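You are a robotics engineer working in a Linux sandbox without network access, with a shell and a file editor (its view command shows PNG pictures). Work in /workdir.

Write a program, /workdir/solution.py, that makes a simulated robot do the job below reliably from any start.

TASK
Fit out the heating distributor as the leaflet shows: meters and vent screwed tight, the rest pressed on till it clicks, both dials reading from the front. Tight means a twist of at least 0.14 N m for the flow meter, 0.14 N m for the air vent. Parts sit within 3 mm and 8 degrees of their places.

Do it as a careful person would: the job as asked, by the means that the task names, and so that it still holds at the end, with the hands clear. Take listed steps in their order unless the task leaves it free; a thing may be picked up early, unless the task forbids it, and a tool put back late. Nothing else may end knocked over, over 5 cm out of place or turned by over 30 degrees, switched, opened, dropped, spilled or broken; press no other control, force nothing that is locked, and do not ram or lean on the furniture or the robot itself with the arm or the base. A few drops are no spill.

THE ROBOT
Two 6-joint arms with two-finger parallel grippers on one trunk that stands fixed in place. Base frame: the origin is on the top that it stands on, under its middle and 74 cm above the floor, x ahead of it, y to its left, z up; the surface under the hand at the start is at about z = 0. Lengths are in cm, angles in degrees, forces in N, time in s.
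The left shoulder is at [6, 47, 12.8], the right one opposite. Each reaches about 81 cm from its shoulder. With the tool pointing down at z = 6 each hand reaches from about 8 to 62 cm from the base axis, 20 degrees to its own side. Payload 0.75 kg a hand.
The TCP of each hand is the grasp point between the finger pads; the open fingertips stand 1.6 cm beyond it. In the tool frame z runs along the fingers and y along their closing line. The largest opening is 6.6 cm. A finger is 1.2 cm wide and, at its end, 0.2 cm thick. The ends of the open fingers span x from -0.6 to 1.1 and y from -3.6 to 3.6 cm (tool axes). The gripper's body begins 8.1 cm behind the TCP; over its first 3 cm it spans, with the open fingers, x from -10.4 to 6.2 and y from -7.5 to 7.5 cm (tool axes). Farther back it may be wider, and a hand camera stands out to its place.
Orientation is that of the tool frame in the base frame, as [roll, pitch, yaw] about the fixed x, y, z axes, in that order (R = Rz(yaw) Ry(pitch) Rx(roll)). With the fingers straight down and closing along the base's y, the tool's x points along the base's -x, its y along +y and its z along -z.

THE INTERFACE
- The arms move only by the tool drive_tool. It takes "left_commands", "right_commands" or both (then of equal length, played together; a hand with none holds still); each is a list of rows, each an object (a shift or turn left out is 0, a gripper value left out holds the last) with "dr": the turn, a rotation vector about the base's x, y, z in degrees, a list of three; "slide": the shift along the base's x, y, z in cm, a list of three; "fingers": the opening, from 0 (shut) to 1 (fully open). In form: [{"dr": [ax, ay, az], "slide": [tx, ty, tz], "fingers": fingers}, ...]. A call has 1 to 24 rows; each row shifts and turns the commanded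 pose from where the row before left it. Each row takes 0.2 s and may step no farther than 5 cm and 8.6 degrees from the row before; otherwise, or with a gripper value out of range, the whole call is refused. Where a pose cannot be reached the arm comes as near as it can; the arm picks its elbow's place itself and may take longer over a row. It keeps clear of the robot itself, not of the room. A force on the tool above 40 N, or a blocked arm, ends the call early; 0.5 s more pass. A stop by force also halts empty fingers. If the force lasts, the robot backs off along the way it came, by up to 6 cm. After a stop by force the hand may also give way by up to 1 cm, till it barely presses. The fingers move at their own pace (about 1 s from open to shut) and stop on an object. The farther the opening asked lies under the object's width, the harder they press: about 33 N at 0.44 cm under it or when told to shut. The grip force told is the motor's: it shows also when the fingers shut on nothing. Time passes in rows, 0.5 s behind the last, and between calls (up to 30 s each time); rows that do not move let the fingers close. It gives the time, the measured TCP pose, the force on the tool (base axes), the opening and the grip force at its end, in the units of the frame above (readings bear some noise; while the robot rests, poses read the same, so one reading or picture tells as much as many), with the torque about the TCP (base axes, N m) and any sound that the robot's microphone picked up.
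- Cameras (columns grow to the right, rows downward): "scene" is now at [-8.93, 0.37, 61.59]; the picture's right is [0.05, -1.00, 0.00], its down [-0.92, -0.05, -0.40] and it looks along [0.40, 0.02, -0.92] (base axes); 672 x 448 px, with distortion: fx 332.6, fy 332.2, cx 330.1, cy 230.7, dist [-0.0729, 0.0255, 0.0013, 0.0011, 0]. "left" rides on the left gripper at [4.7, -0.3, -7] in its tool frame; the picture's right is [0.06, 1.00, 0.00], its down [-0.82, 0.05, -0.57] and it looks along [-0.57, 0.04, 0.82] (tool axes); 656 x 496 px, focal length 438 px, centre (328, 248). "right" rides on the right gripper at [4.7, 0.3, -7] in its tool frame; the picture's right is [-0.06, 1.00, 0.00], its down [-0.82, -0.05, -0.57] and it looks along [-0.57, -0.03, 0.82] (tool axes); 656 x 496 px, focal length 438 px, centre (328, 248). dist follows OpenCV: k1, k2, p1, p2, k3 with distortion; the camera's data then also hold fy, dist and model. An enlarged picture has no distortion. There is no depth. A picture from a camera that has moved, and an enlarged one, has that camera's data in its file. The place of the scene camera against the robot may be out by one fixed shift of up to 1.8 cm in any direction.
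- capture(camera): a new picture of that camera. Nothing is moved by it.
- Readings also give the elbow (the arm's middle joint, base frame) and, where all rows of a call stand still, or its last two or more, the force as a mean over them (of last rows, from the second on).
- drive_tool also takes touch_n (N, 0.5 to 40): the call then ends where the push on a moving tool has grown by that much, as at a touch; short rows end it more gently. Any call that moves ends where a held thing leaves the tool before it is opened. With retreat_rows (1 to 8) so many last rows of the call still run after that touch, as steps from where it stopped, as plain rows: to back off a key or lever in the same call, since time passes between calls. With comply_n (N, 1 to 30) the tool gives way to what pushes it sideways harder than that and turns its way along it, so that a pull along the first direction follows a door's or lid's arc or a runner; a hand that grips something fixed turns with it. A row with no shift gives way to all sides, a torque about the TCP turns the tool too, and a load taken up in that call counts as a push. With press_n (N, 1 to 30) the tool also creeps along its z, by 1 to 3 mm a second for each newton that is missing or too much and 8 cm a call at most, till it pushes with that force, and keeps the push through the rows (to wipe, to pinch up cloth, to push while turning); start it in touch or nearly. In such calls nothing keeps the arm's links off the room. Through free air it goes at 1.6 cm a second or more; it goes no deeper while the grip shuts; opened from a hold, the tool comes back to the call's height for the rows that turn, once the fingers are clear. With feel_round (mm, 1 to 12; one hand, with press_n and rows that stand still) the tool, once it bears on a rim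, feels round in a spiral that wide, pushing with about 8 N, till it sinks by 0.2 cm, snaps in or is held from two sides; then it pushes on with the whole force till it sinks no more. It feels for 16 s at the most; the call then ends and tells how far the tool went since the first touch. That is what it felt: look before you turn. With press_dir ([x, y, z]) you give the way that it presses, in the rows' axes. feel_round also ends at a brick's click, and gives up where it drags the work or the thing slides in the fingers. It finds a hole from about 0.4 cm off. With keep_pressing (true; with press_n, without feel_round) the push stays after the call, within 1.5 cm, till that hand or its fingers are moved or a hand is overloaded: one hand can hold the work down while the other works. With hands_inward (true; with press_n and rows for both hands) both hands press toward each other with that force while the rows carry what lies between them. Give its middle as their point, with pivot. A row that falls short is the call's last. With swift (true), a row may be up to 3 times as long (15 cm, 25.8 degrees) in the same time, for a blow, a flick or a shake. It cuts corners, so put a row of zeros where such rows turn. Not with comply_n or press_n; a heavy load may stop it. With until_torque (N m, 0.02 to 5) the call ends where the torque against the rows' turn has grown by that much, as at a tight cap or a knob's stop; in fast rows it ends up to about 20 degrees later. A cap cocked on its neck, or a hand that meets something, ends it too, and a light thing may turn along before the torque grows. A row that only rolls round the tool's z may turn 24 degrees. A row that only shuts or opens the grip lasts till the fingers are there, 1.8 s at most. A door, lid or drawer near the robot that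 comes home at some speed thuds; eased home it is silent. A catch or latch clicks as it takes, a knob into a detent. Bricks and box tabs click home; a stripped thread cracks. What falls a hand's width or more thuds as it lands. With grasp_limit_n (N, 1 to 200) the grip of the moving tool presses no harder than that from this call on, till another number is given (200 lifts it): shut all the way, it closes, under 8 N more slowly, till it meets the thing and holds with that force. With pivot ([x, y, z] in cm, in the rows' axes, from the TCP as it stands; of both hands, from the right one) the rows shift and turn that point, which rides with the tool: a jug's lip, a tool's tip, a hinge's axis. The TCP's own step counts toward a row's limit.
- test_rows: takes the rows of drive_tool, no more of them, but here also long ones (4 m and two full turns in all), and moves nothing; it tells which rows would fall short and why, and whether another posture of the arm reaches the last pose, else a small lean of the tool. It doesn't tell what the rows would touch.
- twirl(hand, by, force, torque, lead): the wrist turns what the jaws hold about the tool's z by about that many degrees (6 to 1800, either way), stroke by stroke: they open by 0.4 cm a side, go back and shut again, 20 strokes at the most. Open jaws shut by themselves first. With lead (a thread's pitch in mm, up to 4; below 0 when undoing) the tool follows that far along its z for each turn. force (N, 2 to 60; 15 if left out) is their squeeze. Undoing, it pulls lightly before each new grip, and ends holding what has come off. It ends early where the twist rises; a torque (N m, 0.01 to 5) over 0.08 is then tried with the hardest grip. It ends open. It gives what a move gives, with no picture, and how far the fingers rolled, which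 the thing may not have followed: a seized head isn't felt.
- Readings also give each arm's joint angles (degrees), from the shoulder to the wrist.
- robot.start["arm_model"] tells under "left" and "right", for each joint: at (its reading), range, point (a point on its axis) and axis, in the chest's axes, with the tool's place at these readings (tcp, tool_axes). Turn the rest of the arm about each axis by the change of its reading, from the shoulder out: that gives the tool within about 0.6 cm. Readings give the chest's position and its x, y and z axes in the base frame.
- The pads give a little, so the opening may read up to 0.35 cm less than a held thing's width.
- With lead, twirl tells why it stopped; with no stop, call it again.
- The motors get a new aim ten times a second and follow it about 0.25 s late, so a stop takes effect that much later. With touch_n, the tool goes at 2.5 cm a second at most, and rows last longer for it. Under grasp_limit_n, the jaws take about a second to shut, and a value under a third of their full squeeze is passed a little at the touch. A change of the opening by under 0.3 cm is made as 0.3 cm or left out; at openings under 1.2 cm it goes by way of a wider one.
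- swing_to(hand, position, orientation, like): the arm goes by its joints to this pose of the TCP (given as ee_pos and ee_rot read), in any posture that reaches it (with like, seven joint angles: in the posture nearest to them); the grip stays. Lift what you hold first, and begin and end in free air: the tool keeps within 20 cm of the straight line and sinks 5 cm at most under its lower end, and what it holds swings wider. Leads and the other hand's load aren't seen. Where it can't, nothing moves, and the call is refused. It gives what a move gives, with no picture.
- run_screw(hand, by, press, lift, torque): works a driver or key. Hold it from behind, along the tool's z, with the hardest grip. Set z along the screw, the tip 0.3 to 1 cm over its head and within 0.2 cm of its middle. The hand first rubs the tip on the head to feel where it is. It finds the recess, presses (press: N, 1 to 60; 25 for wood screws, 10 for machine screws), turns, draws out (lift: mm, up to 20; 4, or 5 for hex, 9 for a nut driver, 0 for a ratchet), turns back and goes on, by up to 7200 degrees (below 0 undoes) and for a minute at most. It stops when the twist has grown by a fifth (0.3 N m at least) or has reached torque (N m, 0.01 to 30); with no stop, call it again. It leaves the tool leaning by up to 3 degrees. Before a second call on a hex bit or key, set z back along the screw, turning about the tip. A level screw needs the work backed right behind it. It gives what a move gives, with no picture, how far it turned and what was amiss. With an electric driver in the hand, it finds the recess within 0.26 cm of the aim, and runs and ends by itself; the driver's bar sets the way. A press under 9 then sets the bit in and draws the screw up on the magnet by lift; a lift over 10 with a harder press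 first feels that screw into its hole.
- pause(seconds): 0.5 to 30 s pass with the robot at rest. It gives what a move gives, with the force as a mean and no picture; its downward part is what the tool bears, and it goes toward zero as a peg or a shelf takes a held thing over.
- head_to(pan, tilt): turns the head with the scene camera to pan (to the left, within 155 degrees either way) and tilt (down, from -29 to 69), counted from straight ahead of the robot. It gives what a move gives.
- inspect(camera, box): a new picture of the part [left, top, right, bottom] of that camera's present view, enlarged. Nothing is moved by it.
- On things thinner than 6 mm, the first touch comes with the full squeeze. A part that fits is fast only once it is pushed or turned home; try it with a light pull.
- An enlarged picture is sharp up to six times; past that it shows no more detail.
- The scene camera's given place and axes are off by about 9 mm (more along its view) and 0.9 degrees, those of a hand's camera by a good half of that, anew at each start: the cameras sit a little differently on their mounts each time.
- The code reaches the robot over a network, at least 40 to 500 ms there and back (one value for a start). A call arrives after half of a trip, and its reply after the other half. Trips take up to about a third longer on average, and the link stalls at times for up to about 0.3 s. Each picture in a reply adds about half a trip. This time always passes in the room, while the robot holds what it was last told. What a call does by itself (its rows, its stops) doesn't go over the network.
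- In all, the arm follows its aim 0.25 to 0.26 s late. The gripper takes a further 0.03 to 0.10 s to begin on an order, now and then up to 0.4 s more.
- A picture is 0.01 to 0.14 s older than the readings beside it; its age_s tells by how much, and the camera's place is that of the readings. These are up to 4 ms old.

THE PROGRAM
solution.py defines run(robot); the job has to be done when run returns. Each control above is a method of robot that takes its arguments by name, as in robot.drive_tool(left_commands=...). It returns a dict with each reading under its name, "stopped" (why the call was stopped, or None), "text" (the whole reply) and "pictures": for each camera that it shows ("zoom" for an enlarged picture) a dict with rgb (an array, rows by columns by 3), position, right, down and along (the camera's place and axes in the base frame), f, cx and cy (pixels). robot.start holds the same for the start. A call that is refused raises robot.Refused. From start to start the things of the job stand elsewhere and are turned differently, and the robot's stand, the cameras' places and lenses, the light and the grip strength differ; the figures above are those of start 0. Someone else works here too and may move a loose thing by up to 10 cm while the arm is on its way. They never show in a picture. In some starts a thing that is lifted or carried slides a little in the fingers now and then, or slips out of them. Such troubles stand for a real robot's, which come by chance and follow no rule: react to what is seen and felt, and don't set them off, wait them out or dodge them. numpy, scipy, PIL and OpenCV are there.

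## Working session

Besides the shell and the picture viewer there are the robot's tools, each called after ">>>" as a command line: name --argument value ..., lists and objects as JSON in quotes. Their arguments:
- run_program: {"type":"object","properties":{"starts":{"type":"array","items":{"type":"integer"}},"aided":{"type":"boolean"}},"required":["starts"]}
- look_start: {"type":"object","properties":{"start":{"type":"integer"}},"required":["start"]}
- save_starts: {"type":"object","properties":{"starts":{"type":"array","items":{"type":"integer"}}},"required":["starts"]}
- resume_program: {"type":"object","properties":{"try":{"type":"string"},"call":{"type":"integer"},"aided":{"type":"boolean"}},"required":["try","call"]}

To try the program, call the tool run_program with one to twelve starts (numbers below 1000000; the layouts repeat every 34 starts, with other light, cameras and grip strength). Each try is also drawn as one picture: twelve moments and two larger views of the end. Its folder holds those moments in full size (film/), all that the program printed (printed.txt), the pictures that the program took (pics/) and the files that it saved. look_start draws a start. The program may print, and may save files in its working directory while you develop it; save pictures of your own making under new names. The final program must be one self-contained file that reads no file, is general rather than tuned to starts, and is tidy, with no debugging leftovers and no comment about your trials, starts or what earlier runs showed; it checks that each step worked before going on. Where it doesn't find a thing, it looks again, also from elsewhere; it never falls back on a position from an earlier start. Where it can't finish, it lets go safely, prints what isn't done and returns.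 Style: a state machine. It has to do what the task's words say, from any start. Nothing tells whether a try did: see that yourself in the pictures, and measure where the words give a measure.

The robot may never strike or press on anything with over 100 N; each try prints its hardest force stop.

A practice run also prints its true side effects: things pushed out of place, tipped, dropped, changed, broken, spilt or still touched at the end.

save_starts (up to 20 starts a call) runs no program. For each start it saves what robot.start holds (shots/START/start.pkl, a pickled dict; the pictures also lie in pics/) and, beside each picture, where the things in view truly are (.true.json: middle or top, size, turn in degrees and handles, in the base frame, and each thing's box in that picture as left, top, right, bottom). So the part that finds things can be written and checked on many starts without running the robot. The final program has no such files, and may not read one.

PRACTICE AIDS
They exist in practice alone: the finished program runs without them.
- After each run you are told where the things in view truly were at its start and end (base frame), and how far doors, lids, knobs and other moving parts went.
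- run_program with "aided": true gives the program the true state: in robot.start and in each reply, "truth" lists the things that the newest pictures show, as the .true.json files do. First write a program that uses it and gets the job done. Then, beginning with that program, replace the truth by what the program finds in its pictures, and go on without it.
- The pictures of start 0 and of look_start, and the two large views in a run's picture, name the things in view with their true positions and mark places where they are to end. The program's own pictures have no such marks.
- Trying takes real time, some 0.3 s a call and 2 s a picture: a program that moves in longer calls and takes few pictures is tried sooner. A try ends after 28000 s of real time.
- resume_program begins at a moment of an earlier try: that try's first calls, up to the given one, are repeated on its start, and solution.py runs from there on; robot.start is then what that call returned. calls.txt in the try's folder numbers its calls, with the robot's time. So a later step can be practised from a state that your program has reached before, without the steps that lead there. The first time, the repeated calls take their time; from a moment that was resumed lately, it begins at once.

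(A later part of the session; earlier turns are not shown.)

```bash
cd /workdir && cat src/f_finding.py
```

```text
# ------------------------------------------------------------- finding things

BOARD_COLOUR, TABLE_COLOUR = np.array([150, 128, 102]), np.array([190, 154, 106])
PLAN_CELL, STAMP_CELL, EDGE_WEIGHT = 0.4, 0.25, 4.5
PLAN = grid(np.arange(-8, 72, PLAN_CELL), np.arange(-66, 66, PLAN_CELL))

Sighting = namedtuple("Sighting", "kind pose support agreement share evidence")


def plan_at(height):
    return np.dstack([PLAN, np.full(PLAN.shape[:2], height)])


def paints_of(colours):
    """How much each colour looks like each paint, from 0 to 1."""
    r, g, b = np.moveaxis(np.log(np.maximum(colours, 0) + 12), -1, 0)
    warmth = g - b
    redness = r - g - 0.04 - 0.5 * warmth
    red = ramp(redness, 0.15, 0.35) * ramp(warmth, 0.6, 0.45)
    blue = ramp(warmth, -0.12, -0.25)
    plain = ramp(warmth, 0.18, 0.08) * (1 - blue) * (1 - red)
    black = ramp(g, 4.5, 4.2) * ramp(warmth, 0.35, 0.2) * (1 - blue) * (1 - red)
    return {"red": red, "blue": blue, "black": black,
            "orange": ramp(redness, 0.06, 0.14) * ramp(warmth, 0.35, 0.5),
            "brass": ramp(warmth, 0.42, 0.55) * ramp(redness, 0.15, 0.08),
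            "white": plain * ramp(g, 4.0, 4.7),
            "grey": plain * ramp(g, 3.5, 3.9) * ramp(g, 5.8, 5.4),
            "shaded": 0.3 + 0.7 * np.maximum(plain, black) - 2 * ramp(warmth, -0.2, -0.35),
            "clear": 0.3 + 0.7 * np.maximum(np.maximum(plain, black), red)}


def balance(view, bench, others):
    """Takes out the picture's brightness and colour cast, going by the board and the table."""
    points = view.at_height(grid(*(np.linspace(4, n - 5, 45) for n in view.size)), BOARD_TOP)
    local = place(inverse(bench), points)[..., :2]
    seen = view.bare(points, others) & np.all((local > TABLE_LOW) & (local < TABLE_HIGH), -1)
    board = np.all(np.abs(local) < BOARD_HALF, -1)
    if np.sum(seen & board) > 150:
        seen &= board
    if seen.sum() > 20:
        ratios = view.sample(points) / np.where(board[..., None], BOARD_COLOUR, TABLE_COLOUR)
        ratios = np.log(ratios[seen] + 0.01)
        view.gain *= np.exp(np.median(ratios - ratios[:, 1:2], 0) + np.percentile(ratios[:, 1], 60))


def find_site(view, marks, yaws):
    """Where on the table a pattern of painted marks fits best, and how well."""
    maps = {(point[2], paint): None for point, paint, _ in marks}
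    for height, paint in maps:
        shown = paints_of(view.sample(plan_at(height)))[paint]
        maps[height, paint] = np.pad(cv2.GaussianBlur(shown, (0, 0), 0.8), 120)
    best, (rows, columns) = (0, None), PLAN.shape[:2]
    for yaw in yaws:
        score = np.zeros((rows, columns), np.float32)
        for point, paint, weight in marks:
            i, j = np.round(place(about(2, yaw), point)[:2] / PLAN_CELL).astype(int) + 120
            score += weight * maps[point[2], paint][i:i + rows, j:j + columns]
        if score.max() > best[0]:
            best = score.max(), pose((*PLAN.reshape(-1, 2)[score.argmax()], 0)) @ about(2, yaw)
    return best[1], best[0] / sum(max(weight, 0) for _, _, weight in marks)


def paints_seen(kind, eye, points):
    """The paint and the distance of a part on each line of sight, in the part's own frame; no paint beside it."""
    met = kind.solid.meet(eye, unit(points.reshape(-1, 3) - eye)).reshape(*points.shape[:-1], -1)
    return np.where(np.isfinite(met.min(-1)), kind.solid.paints[met.argmin(-1)], ""), met.min(-1)


@functools.cache
def stamp_of(kind, slant):
    """A part's paints, a rim round them and the grain of its edges, with its axis at this slant from the line of sight."""
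    count = 2 * int((kind.solid.size + 0.5) / STAMP_CELL)
    steps = np.arange(-count, count + 1) * STAMP_CELL / 2
    to_part = pose(kind.solid.middle) @ about(1, -slant)
    eye = place(to_part, -40 * Z)
    seen, _ = paints_seen(kind, eye, place(to_part, np.pad(grid(steps, steps), ((0, 0), (0, 0), (0, 1)))))
    rim = cv2.dilate((seen != "").astype(np.uint8), np.ones((7, 7))) > (seen != "")
    points, tangents = kind.solid.edges(eye)
    bare = kind.solid.depth(eye, unit(points - eye)) > length(points - eye) - 0.25
    points, runs = place(inverse(to_part), points[bare]), tangents[bare] @ to_part[:3, :2]
    cells = np.round(points[:, :2] / (1 + points[:, 2:] / 40) / (STAMP_CELL / 2)).astype(int) + count
    edges = np.zeros(seen.shape, complex)
    np.add.at(edges, tuple(cells.T), -EDGE_WEIGHT * (runs @ [1, 1j]) ** 2 / (length(runs) + 0.05))
    layers = np.dstack([*(seen == paint for paint in np.unique(kind.solid.paints)), rim, edges.real, edges.imag])
    return cv2.GaussianBlur(layers.astype(np.float32), (0, 0), 1.0)


@functools.cache
def resting_axes(kind):
    """Directions that a resting part's axis may have, and how likely each is."""
    found = [(about(2, heading) @ about(1, tilt), weight) for tilts, weight in zip(kind.tilts, (1, 0.9))
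             for tilt in tilts
             for heading in np.linspace(0, 360, max(1, round(30 * np.sin(np.radians(tilt)))), endpoint=False)]
    return np.array([frame[:3, 2] for frame, _ in found]), np.array([weight for _, weight in found])


def blobs(view, kinds, bench, others):
    """Places where a kind's telling paint shows, with the kind."""
    if not kinds:
        return
    points = plan_at(2.5)
    local = place(inverse(bench), points)[..., :2]
    wanted = np.all((local > TABLE_LOW + [0, 2]) & (local < TABLE_HIGH - [4, 2]), -1)
    wanted &= length(points - view.eye) < min(view.focal / 8.5, view.eye[2] / 0.45)
    wanted[wanted] = view.bare(points[wanted], others)
    shown = paints_of(view.sample(points))
    wanted = cv2.erode(wanted.astype(np.float32), np.ones((3, 3)))
    for kind in kinds:
        paint, width = shown[kind.paint] * wanted, 0.75 * kind.radius / PLAN_CELL
        near, far = (cv2.GaussianBlur(paint, (0, 0), sigma) for sigma in (width, 2.5 * width))
        area = (near - far) * 12 * (width * PLAN_CELL) ** 2
        peaks = (area > kind.area) & (area == cv2.dilate(area, np.ones((7, 7))))
        found = list(points[peaks][np.argsort(-area[peaks])][:16])
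        for hole in kind.holes:
            point = view.at_height(view.pixels(place(bench, hole + kind.solid.middle)), 2.5)
            if wanted.ravel()[length(points - point).argmin()] and all(length(point - other) > 1.5 for other in found):
                found.append(point)
        yield from ((kind, point) for point in found)


def likely_poses(view, kind, point, others):
    """Poses of a part near a point whose paints and edges match the picture's; their depth is still open."""
    count = int((kind.solid.size + 0.5) / STAMP_CELL)
    points, axes = view.across(point, count * STAMP_CELL + 2, STAMP_CELL)
    colours = view.sample(view.across(point, count * STAMP_CELL + 2, STAMP_CELL / 2)[0])
    shown = paints_of(colours)
    paints = np.dstack([*(2 * shown[paint] - 1 for paint in np.unique(kind.solid.paints)), -0.6 * shown[kind.paint]])
    in_sight = view.shows(points.reshape(-1, 3), others).reshape(*points.shape[:2], 1)
    layers = np.dstack([cv2.pyrDown(paints) * view.bare(points, others)[..., None],
                        cv2.pyrDown(grain_of(np.log(colours + 25)) * np.float32([-1, 1])) * in_sight])
    directions, weights = resting_axes(kind)
    size, stamps = 2 * count + 1, []
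    for direction in directions @ axes:
        matrix = cv2.getRotationMatrix2D((2.0 * count,) * 2, float(bearing(direction)), 0.5) - [0, 0, count]
        stamps.append(cv2.warpAffine(stamp_of(kind, 6 * round(angle(direction, Z) / 6)), matrix, (size, size)))
        stamps[-1][..., -2:] = stamps[-1][..., -2:] @ about(2, -2 * bearing(direction))[:2, :2]
    windows = np.lib.stride_tricks.sliding_window_view(layers, stamps[0].shape)
    scores = windows.reshape(-1, stamps[0].size) @ np.reshape(stamps, (len(stamps), -1)).T * STAMP_CELL ** 2
    middles = points[count:-count, count:-count].reshape(-1, 3)[scores.argmax(0)]
    scores, found = scores.max(0) * weights, []
    least = max(kind.area, 0.7 * scores.max())
    count, apart = (6, 13) if kind.height < 2 else (3, 25)
    while len(found) < count:
        best = np.argmax(scores if found else scores * (weights == 1))
        if scores[best] > least:
            found.append(along_axis(middles[best], directions[best]) @ pose(-kind.solid.middle))
            scores[angle(directions, directions[best]) < (apart if len(found) > 1 else 10)] = 0
        elif scores.max() > least:
            weights = np.ones_like(weights)
        else:
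            break
    return found


def at_rest(view, kind, frame, bench, ground):
    """A pose slid along the line of sight to where the part lies on the ground or stands in a rack's hole."""
    ray = unit(place(frame, kind.solid.middle) - view.eye)
    down, steps, drops = ray / -ray[2], np.arange(-4, 4, 0.25), []
    for margin in (-0.2, -0.8):
        room = ground.headroom(place(frame, kind.solid.skin(0.5)) + steps[:, None, None] * down, margin)
        landings = (steps + np.minimum(room, 0.25))[:-1][(room[:-1] >= 0) & (room[1:] < 0)]
        drops += [drop for drop in landings if all(abs(drop - other) > 0.4 for other in drops)]
    for hole in kind.holes:
        if angle(frame[:3, 2], Z) < 15 and length(np.cross(place(bench, hole + kind.solid.middle) - view.eye, ray)) < 0.8:
            drops.append(frame[2, 3] - hole[2])
    return [shifted(frame, drop * down) for drop in drops]


def judged(view, kind, fit, others, in_front=False):
    """A fit with how much of the part shows and how well the paints agree.

    Unless it is known to be `in_front` of them, it gets no credit for pixels that other bodies may fill.
    """
    points, _ = view.across(place(fit.pose, kind.solid.middle), kind.solid.size, 0.2)
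    to_part = inverse(fit.pose)
    paints, depths = paints_seen(kind, place(to_part, view.eye), place(to_part, points))
    seen = paints != ""
    whole = seen.sum()
    points[seen] = view.eye + unit(points[seen] - view.eye) * depths[seen, None]
    seen[seen] = view.shows(points[seen], others)
    if not in_front:
        seen[seen] = view.bare(points[seen], [body for body in others if body.solid is not LEAFLET])
    shown = paints_of(view.sample(points))
    agreed = sum(shown[paint][seen & (paints == paint)].sum() for paint in np.unique(kind.solid.paints))
    agreement = agreed / max(seen.sum(), 1)
    evidence = seen.sum() * 0.04 * max(2 * agreement - 1, 0.1) * fit.support
    return Sighting(kind, fit.pose, fit.support, agreement, seen.sum() / max(whole, 1), evidence)


def oddness(kind, frame):
    """How many degrees a part's tilt is from the usual ones."""
    return np.abs(np.subtract(kind.tilts[0], angle(frame[:3, 2], Z))).min()


def quality(sighting):
    odd = np.interp(oddness(sighting.kind, sighting.pose), (4, 12, 90), (0, 0.04, 0.15))
    return sighting.support + sighting.agreement - 0.5 * (1 - sighting.share) - odd


def believable(sighting):
    return sighting.share > 0.3 and sighting.support > 0.52 and quality(sighting) > 1.25


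def recognisable(sighting):
    """Whether a part is there that was expected to be. Clear edges make up for paints in shadow or glare."""
    return sighting.share > 0.25 and sighting.support > 0.48 and 2 * sighting.support + sighting.agreement > 1.7


def merit(sighting):
    return sighting.evidence * max(quality(sighting) - 0.8, 0.05)


def sight(view, kind, point, bench, ground, others):
    """The best explanation of a blob as a part of this kind."""
    found, coarse = [], max(2.0, 0.22 * view.scale(point))
    for guess in likely_poses(view, kind, point, others):
        prior = certainty([0.5, 0.5, 0.2, *[3 if angle(guess[:3, 2], Z) < 1 else 7] * 3])
        for frame in at_rest(view, kind, guess, bench, ground):
            frame = view.refine(kind.solid, frame, prior, others, widths=coarse * np.array([1, 0.7, 0.45])).pose
            frame = min(at_rest(view, kind, frame, bench, ground), key=lambda rest: abs(rest[2, 3] - frame[2, 3]),
                        default=frame)
            fit = view.refine(kind.solid, frame, prior, others, widths=(0.35 * coarse + 0.7, 1, 1))
            edge_on = abs(angle(fit.pose[:3, 2], point - view.eye) - 90) < min(25, oddness(kind, fit.pose) / 3)
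            level = np.ptp(ground.height(place(fit.pose, kind.solid.skin(0.5)), 0.4)) < 0.1
            if level and oddness(kind, fit.pose) > 12:
                fit = fit._replace(support=0.85 * fit.support)
            if not (kind is RING and edge_on):
                found.append(judged(view, kind, fit, others))
    return max(filter(believable, found), key=merit, default=None)


def find_parts(view, kinds, bench, ground, others):
    """Parts in a view, the plainest first, each accounting for pixels that none before it has."""
    taken, others = [], list(others)
    for group in ((METER, VENT, COLLAR, ACTUATOR, RED_DIAL, BLUE_DIAL), (RING, COLLAR, ACTUATOR)):
        found = [sight(view, kind, point, bench, ground, others)
                 for kind, point in blobs(view, [kind for kind in group if kind in kinds], bench, others)]
        for sighting in sorted(filter(None, found), key=merit, reverse=True):
            if believable(judged(view, sighting.kind, sighting, others)):
                taken.append(sighting)
                others.append(Body(sighting.kind.solid, sighting.pose))
    return taken


def faced(view, kind, frame, others=()):
    """A dial's pose turned so that y points to the top of its print, or None if that can't be read."""
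    bearings, radii = np.arange(0, 360, 2.0), np.arange(0.15, 1.3, 0.05)
    points = place(frame, radii[:, None, None] * about(2, bearings)[:, :3, 0] + Z * kind.height)
    if angle(frame[:3, 2], view.eye - points[0, 0]) > 68 or view.bare(points, others).mean() < 0.93:
        return None
    ink = -np.log(view.sample(points) + 12)
    ink -= np.percentile(ink, 30, axis=1, keepdims=True)
    stroke = np.sum(ink[radii < 0.72].mean(2) * radii[radii < 0.72, None], 0)
    needle = bearings[stroke.argmax()]
    if stroke[np.abs(wrap(bearings - needle)) > 40].max() > 0.75 * stroke.max():
        return None
    numbers = ink[radii > 0.8].mean((0, 2)) * (np.abs(wrap(bearings - needle)) > 30)
    phase = np.degrees(np.angle(np.sum(numbers * np.exp(6j * np.radians(bearings - needle))))) / 6
    return frame @ about(2, needle + phase - NEEDLE) if abs(phase) < 15 else None
```

```bash
cd /workdir && cat src/g_world.py
```

```text
# ----------------------------------------------------------------- the world

# How far a part may be from where it is thought to be, as shifts and turns.
ROUGHLY, NEARLY = [0.6, 0.6, 0.2, 6, 6, 6], [0.2, 0.2, 0.12, 3, 3, 3]
SEATED, COCKED = [0.15, 0.15, 0.3, 4, 4, 4], [0.3, 0.3, 0.8, 10, 10, 4]


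@dataclass(eq=False)
class Part:
    kind: Kind
    pose: np.ndarray        # in the base frame; on a seat, in the distributor's frame
    trust: float = 0.0
    seat: int = None
    home: bool = False
    turned: float = 0.0     # how far it has been screwed in
    refused: tuple = ()     # the seats where it didn't click, once for each time
    balked: bool = False    # whether it still sits in the last of them
    tugs: int = 0           # how often it has stuck there when it was to be lifted
    first_x: float = 0.0    # how far ahead it lay when it was first seen


def rise_of(part):
    """How far a seated part is over home."""
    return part.pose[2, 3] - part.kind.seats[part.seat][2]


def sits(part):
    """Whether a part is on its seat, if only cocked, rather than beside it or tipped over."""
    kind = part.kind
    aside = length((place(part.pose, kind.solid.middle) - kind.seats[part.seat])[:2])
    upright = angle(part.pose[:3, 2], Z) < (35 if kind.tread else 14)
    return aside < 0.8 and upright and rise_of(part) < kind.mouth + (0.9 if kind in HOOPS else 0.1)


def tidied(kind, frame):
    """A part's pose with y level. Hoops are the same either way up, and what nearly stands, stands."""
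    axis = frame[:3, 2] * (-1 if kind in HOOPS and frame[2, 2] < 0 else 1)
    tilt = angle(axis, Z)
    tilt = 0 if tilt < 3 else 180 if tilt > 177 else tilt
    return pose(place(frame, kind.solid.middle)) @ about(2, bearing(axis)) @ about(1, tilt) @ pose(-kind.solid.middle)


class World:
    """Where things are, as far as the cameras have told."""

    def __init__(self, calibration):
        self.calibration = calibration
        self.parts = []
        self.gone = []          # parts that weren't found again
        self.blanks = []        # kinds and places where a near look found nothing
        self.shunned = []       # tool poses at which something went wrong
        self.leaflet = self.distributor = self.bench = self.ground = None

    def find_sites(self, view):
        """Finds the bench and the distributor in a scene view, and tells whether both are there."""
        balance(view, pose((32, 0, 0)), [])
        bench, bench_score = find_site(view, BENCH_MARKS, np.arange(-30, 31, 1.5))
        balance(view, bench, [])
        distributor, score = find_site(view, DISTRIBUTOR_MARKS, np.arange(0, 360, 3))
        if bench_score < 0.08 or score < 0.4:
            return False
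        self.calibration.set_site(BENCH, bench, 2)
        self.calibration.set_site(DISTRIBUTOR, distributor, 2)
        found = self.learn_sites(view)
        self.find_leaflet(view)
        return found

    def learn_sites(self, view):
        """Fits the distributor and the bench in a view, and tells whether both were recognised."""
        fits = [self.calibration.see(view, DISTRIBUTOR),
                self.calibration.see(view, BENCH, [Body(DISTRIBUTOR, self.calibration.site(DISTRIBUTOR))])]
        self.distributor, self.bench = self.calibration.site(DISTRIBUTOR), self.calibration.site(BENCH)
        self.ground = Terrain([Body(block, self.bench) for block in BENCH.blocks])
        return all(fits)

    def find_leaflet(self, view):
        guess, _ = find_site(view, LEAFLET_MARKS, [bearing(self.bench[:3, 0])])
        prior = certainty([0.4, 0.4, 0.01, 0.05, 0.05, 0.1])
        self.leaflet = view.locate(LEAFLET_EDGES, guess, prior, self.occluders()).pose

    def seat(self, kind, index):
        return self.distributor @ pose(kind.seats[index])

    def seat_at(self, kind, frame):
        """The seat on whose axis a part at this pose is, and how far over home; else None and no end."""
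        offsets = place(inverse(self.distributor), frame[:3, 3]) - kind.seats
        index = int(length(offsets[:, :2]).argmin())
        return (index, offsets[index, 2]) if length(offsets[index, :2]) < 0.8 else (None, np.inf)

    def pose_of(self, part):
        return part.pose if part.seat is None else self.distributor @ part.pose

    def middle_of(self, part):
        return place(self.pose_of(part), part.kind.solid.middle)

    def grasp_frame(self, part):
        """The pose to grasp a part at: square on its seat, or else no lower than on the ground."""
        if part.seat is not None:
            return self.seat(part.kind, part.seat) @ pose(Z * np.clip(rise_of(part), 0, part.kind.entry))
        holes = place(self.bench, np.reshape(part.kind.holes, (-1, 3)))
        if np.any(length(holes - part.pose[:3, 3]) < 0.9):
            return part.pose
        sunk = -self.ground.headroom(place(part.pose, part.kind.solid.skin(0.5)), -0.4)
        return shifted(part.pose, Z * np.clip(sunk, 0, 0.25))

    def loose(self, kind):
        return [part for part in self.parts if part.kind is kind and part.seat is None]

    def seated(self, kind, index):
        return next((part for part in self.parts if part.kind is kind and part.seat == index), None)

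    def is_home(self, kind, index):
        return any(part.home for part in self.parts if part.kind is kind and part.seat == index)

    def is_ready(self, kind, index):
        return kind not in RESTS_ON or self.is_home(RESTS_ON[kind], index)

    def is_astray(self, part):
        """Whether a part sits where it has just failed to click, or on one that has come loose."""
        sits = part.seat is not None and not part.home
        return sits and (part.balked or not self.is_ready(part.kind, part.seat))

    def mismatch(self, part, index):
        """How unlikely a loose part is to click in a seat.

        The heads look alike, but each clicks on one valve only. They are tried in the order in which they lay.
        """
        if part.kind is not ACTUATOR:
            return 0
        before = sum(other.first_x > part.first_x for other in self.loose(ACTUATOR))
        turn_of_seat = sum(not self.seated(ACTUATOR, other) for other in range(index))
        return 30 * abs(before - turn_of_seat) + 120 * part.refused.count(index)

    def urgency(self, part):
        """A part that lies near the seats gets harder to reach as they fill."""
        seats = place(self.distributor, part.kind.seats)
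        return 8 * ramp(length((seats - self.middle_of(part))[:, :2]).min(), 14, 10)

    def neighbours(self, part, reach):
        """The loose parts round this one, the nearest first."""
        apart = {other: length(self.middle_of(other) - self.middle_of(part))
                 for other in self.parts if other.seat is None and other is not part}
        return sorted((other for other in apart if apart[other] < reach), key=apart.get)

    def bodies_of(self, parts, but=()):
        return [Body(part.kind.solid, self.pose_of(part)) for part in parts if part not in but]

    def fixtures(self):
        return [Body(DISTRIBUTOR, self.distributor), *(Body(block, self.distributor) for block in DISTRIBUTOR_FEET),
                *(Body(block, np.eye(4)) for block in STANDS)]

    def bodies(self, but=()):
        """Everything that stands on the bench and the table."""
        return [*self.fixtures(), Body(LEAFLET, self.leaflet), *self.bodies_of(self.parts, but)]

    def terrain(self, but=()):
        return Terrain([*self.fixtures(), Body(POST, np.eye(4)), *(Body(step, self.leaflet) for step in LEAFLET_STEPS),
                        *(Body(block, self.bench) for block in BENCH.blocks), *self.bodies_of(self.parts, but)])

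    def occluders(self, but=()):
        return [Body(DISTRIBUTOR, self.distributor), *(Body(block, self.bench) for block in BENCH.blocks),
                *self.bodies_of(self.parts, but)]

    def prepare(self, view):
        """Balances a view's colours and learns where the distributor is now, if that shows."""
        balance(view, self.bench, self.bodies())
        self.calibration.loosen(DISTRIBUTOR, 0.12)
        fit = self.calibration.see(view, DISTRIBUTOR, self.bodies_of(self.parts))
        if fit:
            self.distributor = self.calibration.site(DISTRIBUTOR) if view.source[0] == "scene" else fit.pose
        return fit

    def track(self, view, part, frame, spread, axes=np.eye(3), pivot=None):
        """Fits a part near a pose. It may have shifted along the axes and turned about the pivot, or its middle."""
        others, solid = self.occluders([part]), part.kind.solid
        pivot = place(frame, solid.middle) if pivot is None else pivot
        fit = view.locate(solid, frame, certainty(spread, axes, pivot - frame[:3, 3]), others)
        return judged(view, part.kind, fit, others, in_front=True)

    def spot(self, view, part, spread, afresh=False):
        """Looks for a part near its place and takes over what is seen; `afresh`, however it may be turned."""
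        frame = self.pose_of(part)
        found = [self.track(view, part, frame, spread)]
        if afresh and part.seat is None:
            fresh = sight(view, part.kind, self.middle_of(part), self.bench, self.ground, self.bodies([part]))
            if fresh:
                fresh = self.track(view, part, fresh.pose, NEARLY)
                found.append(fresh._replace(evidence=0.85 * fresh.evidence))
        elif afresh and not (recognisable(found[0]) and found[0].support > 0.6):
            tilts = [np.eye(4), *(pose(0.5 * Z) @ about(2, way) @ about(1, 22) for way in range(0, 360, 72))]
            found += [self.track(view, part, frame @ tilt, COCKED) for tilt in tilts]
        best = max(filter(recognisable, found), key=merit, default=None)
        if best:
            part.pose, part.trust = inverse(self.distributor) @ best.pose, quality(best) + 0.3
            if part.seat is None or not sits(part):
                part.pose, part.seat, part.balked = tidied(part.kind, best.pose), None, False
        return best is not None

    def spot_held(self, view, part, tool, grasp, slack):
        """The pose of a part in the fingers, or None. It may have slid by about `slack` cm, or swung."""
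        def seen(spread, swing=0, slide=0):
            frame = tool @ pose(Z) @ about(1, swing) @ pose(-Z) @ inverse(grasp) @ pose(Z * slide)
            return self.track(view, part, frame, [spread, 0.04, spread, 1, min(18 * spread, 9), 1],
                              tool[:3, :3], place(tool, Z))

        def likeness(sighting):
            return sighting.support + 0.2 * (sighting.agreement + sighting.share)

        best = seen(slack)
        if best.support < 0.68:
            others = [seen(0.7, swing=swing) for swing in (0, 14, -14, 30, -30)]
            others += [seen(0.7, slide=slide) for slide in (1.6, -1.6, -3.2) if abs(slide) < part.kind.height - 3]
            other = max(others, key=likeness)
            best = other if likeness(other) > likeness(best) + 0.05 else best
        return best.pose if recognisable(best) or best.support > 0.55 and best.share > 0.2 else None

    def forget(self, part):
        self.parts.remove(part)
        self.gone.append(part)
        self.blanks.append((part.kind, self.middle_of(part)))

    def is_gone(self, view, part):
        """Whether the part's place shows clearly, and without it."""
        fit = Fit(self.pose_of(part), 1.0, 0, None)
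        sighting = judged(view, part.kind, fit, self.occluders([part]), in_front=True)
        return sighting.share > 0.6 and sighting.agreement < 0.35

    def missing(self, kind):
        return len(kind.seats) - sum(part.kind is kind for part in self.parts)

    def check_neighbours(self, view, part):
        """Brings the loose parts round this one up to date, and notices ones that were hidden."""
        for other in self.neighbours(part, 12):
            if not self.spot(view, other, ROUGHLY) and self.is_gone(view, other):
                self.forget(other)
        self.fill_in(view)

    def admit(self, part):
        """Takes in a part that has been seen, unless near looks have shown that place to be empty."""
        middle = self.middle_of(part)
        part.trust -= 0.3 * sum(kind is part.kind and length(point - middle) < 1.5 for kind, point in self.blanks)
        if part.trust > 1.15:
            self.parts.append(part)
            former = next((old for old in reversed(self.gone) if old.kind is part.kind), None)
            part.first_x, part.refused = (former.first_x, former.refused) if former else (middle[0], ())
            part.balked = part.seat in part.refused
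            self.gone = [old for old in self.gone if old is not former]

    def check_seats(self, view):
        """Notices parts that have fallen into seats, or that were given up there too soon."""
        for kind, index in {(part.kind, index) for part in self.gone for index in range(len(part.kind.seats))}:
            if self.missing(kind) > 0 and self.is_ready(kind, index) and not self.seated(kind, index):
                sighting = self.track(view, Part(kind, None), self.seat(kind, index) @ pose(0.3 * Z), SEATED)
                if believable(sighting) and sighting.agreement > 0.6:
                    self.admit(Part(kind, inverse(self.distributor) @ sighting.pose, quality(sighting) + 0.2, index))

    def fill_in(self, view):
        """Looks for the parts that are missing, leaving the known ones as they are."""
        self.check_seats(view)
        for found in find_parts(view, [kind for kind in KINDS if self.missing(kind) > 0],
                                self.bench, self.ground, self.bodies()):
            if self.missing(found.kind) > 0 and not self.twin_of(found):
                self.admit(Part(found.kind, tidied(found.kind, found.pose), quality(found)))

    def twin_of(self, sighting):
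        middle = place(sighting.pose, sighting.kind.solid.middle)
        return next((part for part in self.loose(sighting.kind) if length(self.middle_of(part) - middle) < 2), None)

    def survey(self, view):
        """Brings all the loose parts up to date with a view of the whole table."""
        loose, fresh = [part for part in self.parts if part.seat is None], []
        self.check_seats(view)
        for found in find_parts(view, KINDS, self.bench, self.ground, self.bodies(loose)):
            twin = self.twin_of(found)
            if twin in loose:
                loose.remove(twin)
                if twin.trust < quality(found) + 0.1 or not self.spot(view, twin, NEARLY):
                    twin.pose, twin.trust = tidied(found.kind, found.pose), quality(found)
            else:
                fresh.append(Part(found.kind, tidied(found.kind, found.pose), quality(found)))
        for part in loose:
            if self.is_gone(view, part):
                self.parts.remove(part)
                self.gone.append(part)
        for part in fresh:
            self.admit(part)
        for kind in KINDS:
            for part in sorted(self.loose(kind), key=lambda part: part.trust)[:max(-self.missing(kind), 0)]:
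                self.parts.remove(part)
```

```bash
cd /workdir && cat src/h_planning.py
```

```text
# ------------------------------------------------------------------ planning
# A grasp is the tool's pose in the part's frame. It leans from the part's axis about the line
# that the fingers close along; spun about that axis, it is the same grasp.

LEANS = np.arange(-180, 180, 5.0)
STAND_OFF = 7.0
FINGER_POINTS = np.vstack([lattice(FINGER_CORNERS, (12, 2, 4)),
                           lattice(box((1.2, 2.75), (0.4, 4.2), (-8.1, -4.1)).corners, (2, 4, 3))])
BODY_POINTS = np.vstack([lattice(block.corners, 2 + (np.ptp(block.corners, axis=0) / 2.2).astype(int))
                         for block in HAND_BLOCKS])
# How wide a gap the fingers leave round a part, how far they then keep from other things, and what that costs.
FINGER_ROOM = ((0.55, 0.4, 0), (0.45, 0.2, 0.5), (0.35, 0, 1.5), (0.2, 0, 3))
SET_DOWN_COST, REGRASP_COST, SPARE_COST, PUT_AWAY_COST = 2.0, 1.2, 2.5, 25.0
SPOT_AREAS = ((20, 0), (12, 0), (19, 8), (19, -8), (11, 9), (11, -9), (24, 22), (24, -22), (31, 35), (31, -35))

Stance = namedtuple("Stance", "cost hand tool opening")
NO_STANCE = Stance(np.inf, None, None, None)


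def finger_points(opening):
    points = FINGER_POINTS + Y * opening / 2
    return np.vstack([points, points * [1, -1, 1]])


def backed_off(tool, distance):
    return tool @ pose(-Z * distance)


@functools.cache
def grasps_of(kind, spare=()):
    """The grasps at each lean, for the usual grip or a spare one."""
    height, depth, offset, floor = *(spare or kind.grip[:2]), *kind.grip[2:]
    grasps = pose(Z * height) @ about(1, LEANS) @ POINTING_DOWN @ pose((-offset, 0, depth - FINGERTIP))
    lowest = place_all(grasps, FINGER_CORNERS[:2])[..., 2].min(1)
    grasps[:, 2, 3] += np.maximum(floor - lowest, 0) * (np.abs(LEANS) <= 65)
    return grasps


def strain(hand, tools):
    """What it costs the arm to take up these poses. Stretched out, it can't move finely or push."""
    joints = joints_for(hand, tools)
    margins = joint_margins(joints)
    cost = 2 * np.sum(ramp(margins, 14, 0) ** 2, -1) + np.abs(joints[..., 3]) / 250 + np.abs(joints[..., 5]) / 600
    cost += 4 * ramp(joints[..., 2], 74, 31) ** 2
    return np.where(margins.min(-1) > 3, cost, np.inf)


def crowding(terrain, kind, tools):
    """What the things round the hand cost at these poses, and how far it may open there."""
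    cost, opening = np.full(len(tools), np.inf), np.zeros(len(tools))
    left = np.flatnonzero(terrain.headroom(place_all(tools, finger_points(2 * kind.radius + 0.3))) > 0.05)
    body = place_all(tools[left], np.vstack([BODY_POINTS, BODY_POINTS[::3] - Z * STAND_OFF]))
    clear = terrain.headroom(body, 0.8) > 0.5
    left, snug = left[clear], 1.5 * ramp(terrain.headroom(body[clear], 1.6), 1.6, 0.4)
    for gap, margin, price in FINGER_ROOM:
        clear = terrain.headroom(place_all(tools[left], finger_points(2 * (kind.radius + gap))), margin) > 0.05
        cost[left[clear]], opening[left[clear]] = price + snug[clear], 2 * (kind.radius + gap)
        left, snug = left[~clear], snug[~clear]
    sight_line = line((4.7, 0, -7 - STAND_OFF), (0, 0, 0), 0.7)
    return cost + 1.5 * (terrain.headroom(place_all(tools, sight_line)) < 0), opening


def rated(hand, kind, frame, grasps, terrain, step=10):
    """Costs, tool poses and openings for grasps (rows) spun round a part's axis (columns)."""
    tools = frame @ about(2, np.arange(0, 360, step)) @ grasps[:, None]
    slant, cant = angle(tools[..., :3, 2], -Z), np.degrees(np.abs(np.arcsin(np.clip(tools[..., 2, 1], -1, 1))))
    cost, opening = np.where((slant < 76) & (cant < 41), (slant / 40) ** 2 + (cant / 15) ** 2, np.inf), 0 * slant
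    live = np.isfinite(cost)
    cost[live] += (strain(hand, tools[live]) + strain(hand, shifted(tools[live], 1.5 * Z))) / 2
    live = np.isfinite(cost)
    if live.any():
        extra, opening[live] = crowding(terrain, kind, tools[live])
        cost[live] += extra
    return cost, tools, opening


def longest_stroke(hand, cost, tools):
    """The indices of the longest clockwise run of spins that the arm can turn through."""
    joints, count = joints_for(hand, tools), len(tools)
    usable = np.isfinite(cost) & (cost < cost.min() + 2)
    best, run = [], []
    for index in np.arange(2 * count, 0, -1) % count:
        if not usable[index] or (run and np.abs(joints[index] - joints[run[-1]]).max() > 35):
            run = []
        if usable[index]:
            run.append(index)
            best = max(best, run[:], key=len)
    return best[:count]


def driving_costs(hand, kind, seat, terrain):
    """What it costs with each grasp to screw or press a part home."""
    costs = np.full(len(LEANS), np.inf)
    near = np.flatnonzero(np.abs(LEANS) <= 35)
    for index, cost, tools in zip(near, *rated(hand, kind, seat, grasps_of(kind)[near], terrain)[:2]):
        if kind in TURNED:
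            stroke = longest_stroke(hand, cost, tools)
            if len(stroke) > 4:
                costs[index] = cost[stroke].mean() + 25 / len(stroke) + (LEANS[index] / 10) ** 2
        else:
            costs[index] = cost.min() + (LEANS[index] / 12) ** 2
    return costs


def flat_spots(terrain, ground, reach):
    """One place in each area where the ground is flat and bare that far round."""
    ring = np.vstack([about(2, np.arange(0, 360, 10))[:, :3, 0] * radius for radius in line(0, reach, 0.5)])
    for area in SPOT_AREAS:
        points = np.pad(area + grid(*[np.arange(-4.5, 5, 1.5)] * 2).reshape(-1, 2), ((0, 0), (0, 1)))
        points[:, 2] = ground.height(points)
        around = points[:, None] + ring
        flat = (np.abs(terrain.height(around) - points[:, 2:]).max(1) < 0.1) & (points[:, 2] < BOARD_TOP + 0.1)
        if flat.any():
            clutter = np.mean(terrain.height(points[:, None] + 2 * ring * [1, 1, 0]) > BOARD_TOP + 0.1, 1)
            yield points[flat][np.argmin((length(points[:, :2] - area) + 25 * clutter)[flat])]


def resting_poses(kind, terrain, ground, lying):
    """Poses to set a part down in on its way, each with the risk that it doesn't stay so."""
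    skin, risk = kind.solid.skin(0.5), 2.0 if kind in THREADED else 0.5 if kind in DIALS else 0.0
    found = [(pose(point), risk) for point in flat_spots(terrain, ground, kind.radius + 1.2)]
    for point in flat_spots(terrain, ground, kind.solid.size + 0.8) if lying else ():
        for heading in range(0, 360, 30):
            frame = pose(point) @ about(2, heading) @ about(1, 90) @ pose(-Z * kind.grip.height)
            found.append((shifted(frame, Z * (point[2] - place(frame, skin)[:, 2].min())), 1.0))
    return found


def squared_up(grasp):
    """The same grasp, spun so that the fingers close along the part's y."""
    return about(2, 90 - bearing(grasp[:3, 1])) @ grasp


class Plan:
    """The cheapest ways to bring a part of some kind home in one seat, by way of the table if need be.

    Unless it has to `fetch` the part, that rests in the seat already. One that is put `aside` goes only to the table.
    """

    def __init__(self, world, kind, index, fetch, aside=False):
        self.world, self.kind, self.index, self.aside = world, kind, index, aside
        terrain = self.terrain()
        self.driving = {hand: driving_costs(hand, kind, self.seat, terrain) for hand in HANDS}
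        self.regrasp = REGRASP_COST + min(costs.min() for costs in self.driving.values())
        self.finishing = {hand: np.minimum(self.driving[hand] + (np.inf if kind in TURNED else 0), self.regrasp)
                          for hand in HANDS}
        self.spots, self.onward = [], {(): self.driving}
        self.spares = kind.spares if fetch else ()
        if fetch:
            self.add_spots(terrain, any(part.pose[2, 2] < 0.5 for part in world.loose(kind)))

    @property
    def seat(self):
        return self.world.seat(self.kind, self.index)

    def terrain(self, part=None):
        return self.world.terrain([part, self.world.seated(self.kind, self.index)])

    def costs_at(self, frame, terrain, spare=(), step=30):
        """What it costs each hand, at each lean, to hold a part at this pose."""
        return np.array([rated(hand, self.kind, frame, grasps_of(self.kind, spare), terrain, step)[0].min(1)
                         for hand in HANDS])

    def direct(self, terrain, spare=()):
        return self.costs_at(self.seat, terrain, spare, 20) + [self.finishing[hand] for hand in HANDS]

    def add_spots(self, terrain, lying):
        """Works out what it costs to go on from each place where a part could be set down."""
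        poses = resting_poses(self.kind, terrain, self.world.ground, lying)
        costs = np.reshape([self.costs_at(frame, terrain) for frame, _ in poses], (-1, len(HANDS), len(LEANS)))
        direct = onward = self.direct(terrain)
        for _ in range(3):
            values = np.add((costs + onward).min((1, 2)), [risk for _, risk in poses]) + SET_DOWN_COST
            by_table = (costs + values[:, None, None]).min(0, initial=np.inf)
            onward = np.minimum(direct, by_table)
        onward = by_table if self.aside else onward
        self.onward[()] = dict(zip(HANDS, np.minimum(onward, PUT_AWAY_COST)))
        self.spots = [(frame, value) for (frame, _), value in zip(poses, values) if np.isfinite(value)]

    def onward_with(self, spare):
        """What it costs each hand, at each lean, to go on with a part that it holds."""
        if spare not in self.onward:
            terrain = self.terrain()
            ways = [self.direct(terrain, spare),
                    *(self.costs_at(frame, terrain, spare) + value for frame, value in self.spots)]
            self.onward[spare] = dict(zip(HANDS, np.minimum(np.min(ways, 0), PUT_AWAY_COST) + SPARE_COST))
        return self.onward[spare]

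    def reluctance(self, arm, tools, inertia=0.3):
        """A cost for a change of posture, and for poses like those that have gone wrong."""
        cost = inertia * ramp(np.abs(joints_for(arm.hand, backed_off(tools, STAND_OFF)) - arm.joints).max(-1), 5, 40)
        for tool in self.world.shunned:
            near = length(tools[..., :3, 3] - tool[:3, 3]) < 2.5
            cost += near * ramp(angle(tools[..., :3, 0], tool[:3, 0]), 40, 10)
        return cost

    def blindness(self, tools):
        """A cost for poses from which the hand's camera sees little of the distributor."""
        ahead = np.sum((tools[..., :3, 3] - self.world.distributor[:3, 3]) * tools[..., :3, 0] * [1, 1, 0], -1)
        return 1.5 * ramp(ahead, -3, -11)

    def best_pick(self, part, arms, inertia=0.3):
        """The cheapest way to take hold of a part, with the cost of all that follows."""
        terrain, frame, best = self.world.terrain([part]), self.world.grasp_frame(part), NO_STANCE
        for spare in [(), *self.spares]:
            for hand, arm in arms.items():
                cost, tools, opening = rated(hand, self.kind, frame, grasps_of(self.kind, spare), terrain)
                if cost.min() + SPARE_COST * bool(spare) < best.cost:
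                    cost += self.onward_with(spare)[hand][:, None] + self.reluctance(arm, tools, inertia)
                    index = np.unravel_index(cost.argmin(), cost.shape)
                    best = Stance(cost[index], hand, tools[index], opening[index]) if cost[index] < best.cost else best
            if best.cost < 9:
                break
        return best

    def best_drop(self, part, arm, grasp, seat_allowed=True):
        """The stance at the cheapest place for a held part, and whether that is the seat."""
        terrain, choices = self.terrain(part), []
        targets = [(self.seat, self.finishing[arm.hand][nearest_lean(grasp)], True)] if seat_allowed else []
        tips = place(grasp, finger_points(2 * self.kind.radius))
        for frame, value in self.spots:
            if terrain.headroom(place(frame, self.kind.solid.skin(0.5)), 0.8) > -0.1:
                short = np.clip(0.15 - terrain.headroom(place(frame, tips)), 0, 0.6)
                targets.append((shifted(frame, short * Z), value + 3 * short, False))
        for frame, value, is_seat in targets:
            (cost,), (tools,), (opening,) = rated(arm.hand, self.kind, frame, grasp[None], terrain)
            cost += value + self.reluctance(arm, tools) + is_seat * self.blindness(tools)
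            best = cost.argmin()
            choices.append((Stance(cost[best], arm.hand, tools[best], opening[best]), is_seat))
        return min(choices, key=lambda choice: choice[0].cost, default=(NO_STANCE, False))

    def any_drop(self, part, arm, grasp):
        """A stance to let a held part go just over bare ground, however it then comes to lie."""
        terrain, reach = self.terrain(part), self.kind.solid.size + 1
        held = place(inverse(grasp), self.kind.solid.skin(0.5))
        middle, points = held.mean(0), np.vstack([held, finger_points(arm.opening + 1)])
        spins, leans = np.arange(0, 360, 20.0), np.arange(-40, 41, 10.0)
        turns = (about(2, spins) @ about(1, leans)[:, None] @ POINTING_DOWN @ pose(-middle)).reshape(-1, 4, 4)
        tools = np.array([pose(point) @ turns for point in flat_spots(terrain, self.world.ground, reach)])
        tools[..., 2, 3] += 0.1 - terrain.headroom(place_all(tools, points))
        tilts = angle((tools @ inverse(grasp))[..., :3, 2], Z)
        cost = strain(arm.hand, tools) + np.abs(tilts[..., None] - self.kind.tilts[0]).min(-1) / 10
        cost += tools[..., 2, 3] + 20 * (terrain.headroom(place_all(tools, BODY_POINTS), 0.8) < 0.5)
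        best = np.unravel_index(cost.argmin(), cost.shape)
        return Stance(cost[best], arm.hand, tools[best], 2 * self.kind.radius + 1)

    def best_stroke(self, part):
        """The hand, the grasp, the clockwise run of spins and the opening to turn a seated part with."""
        hand = min(HANDS, key=lambda hand: self.driving[hand].min())
        grasp = grasps_of(self.kind)[self.driving[hand].argmin()]
        (cost,), (tools,), (opening,) = rated(hand, self.kind, self.seat, grasp[None], self.terrain(part))
        run = longest_stroke(hand, cost, tools)
        return hand, grasp, 10.0 * (run[0] - np.arange(len(run))), opening[run].min()


def on_top(kind, seat, tool):
    """The tool's pose, turned like this one, with its fingertips on a part that is home."""
    tip = (0.35 - 0.35 * np.clip(tool[2, 0] / 0.15, -1, 1), 0, FINGERTIP)
    return shifted(tool, place(seat, kind.tread[1] * Z) - place(tool, tip))


def nearest_lean(grasp):
    return np.abs(wrap(LEANS - np.degrees(np.arctan2(grasp[2, 0], -grasp[2, 2])))).argmin()


def way(hand, joints, goal, points, terrain):
    """A path of joint angles to a tool pose that keeps these points of the hand clear, as low as may be."""
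    start, choices = tool_at(hand, joints), []
    for height, detour in itertools.product((0, 5, 8, 11, 14, 17, 20, 24, 28), (False, True)):
        up, over = (shifted(tool, Z * max(0, height - place(tool, points)[:, 2].min())) for tool in (start, goal))
        stops = [joints_toward(hand, up), joints_toward(hand, over)]
        if detour:
            middle = (stops[0] + stops[1]) / 2
            bent = joints_for(hand, pose((*SHOULDER[hand][:2], height + 4)) @ pose(36 * X) @ POINTING_DOWN)
            stops.insert(1, np.r_[middle[0], bent[1:5], middle[5]])
        trail = np.vstack([line(a, b, 2.5) for a, b in zip(stops, stops[1:])])
        room = terrain.headroom(place_all(tool_at(hand, trail), points), 1.4).min()
        choices.append((room, [*straight(hand, start, up), *stops[1:], *straight(hand, over, goal)]))
        if room > 1.5:
            break
    return max(choices, key=lambda choice: choice[0])[1]


def looking_at(hand, point, distance, spin=0, lean=0):
    """A tool pose from which the hand's camera sees a point, leaning outward."""
    facing = pose(point) @ about(2, bearing(np.subtract(point, SHOULDER[hand])) + spin) @ about(1, -lean)
    return within_reach(hand, facing @ POINTING_DOWN @ pose((0.3 * distance - 4.7, 0, 7 - 0.95 * distance)))
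```

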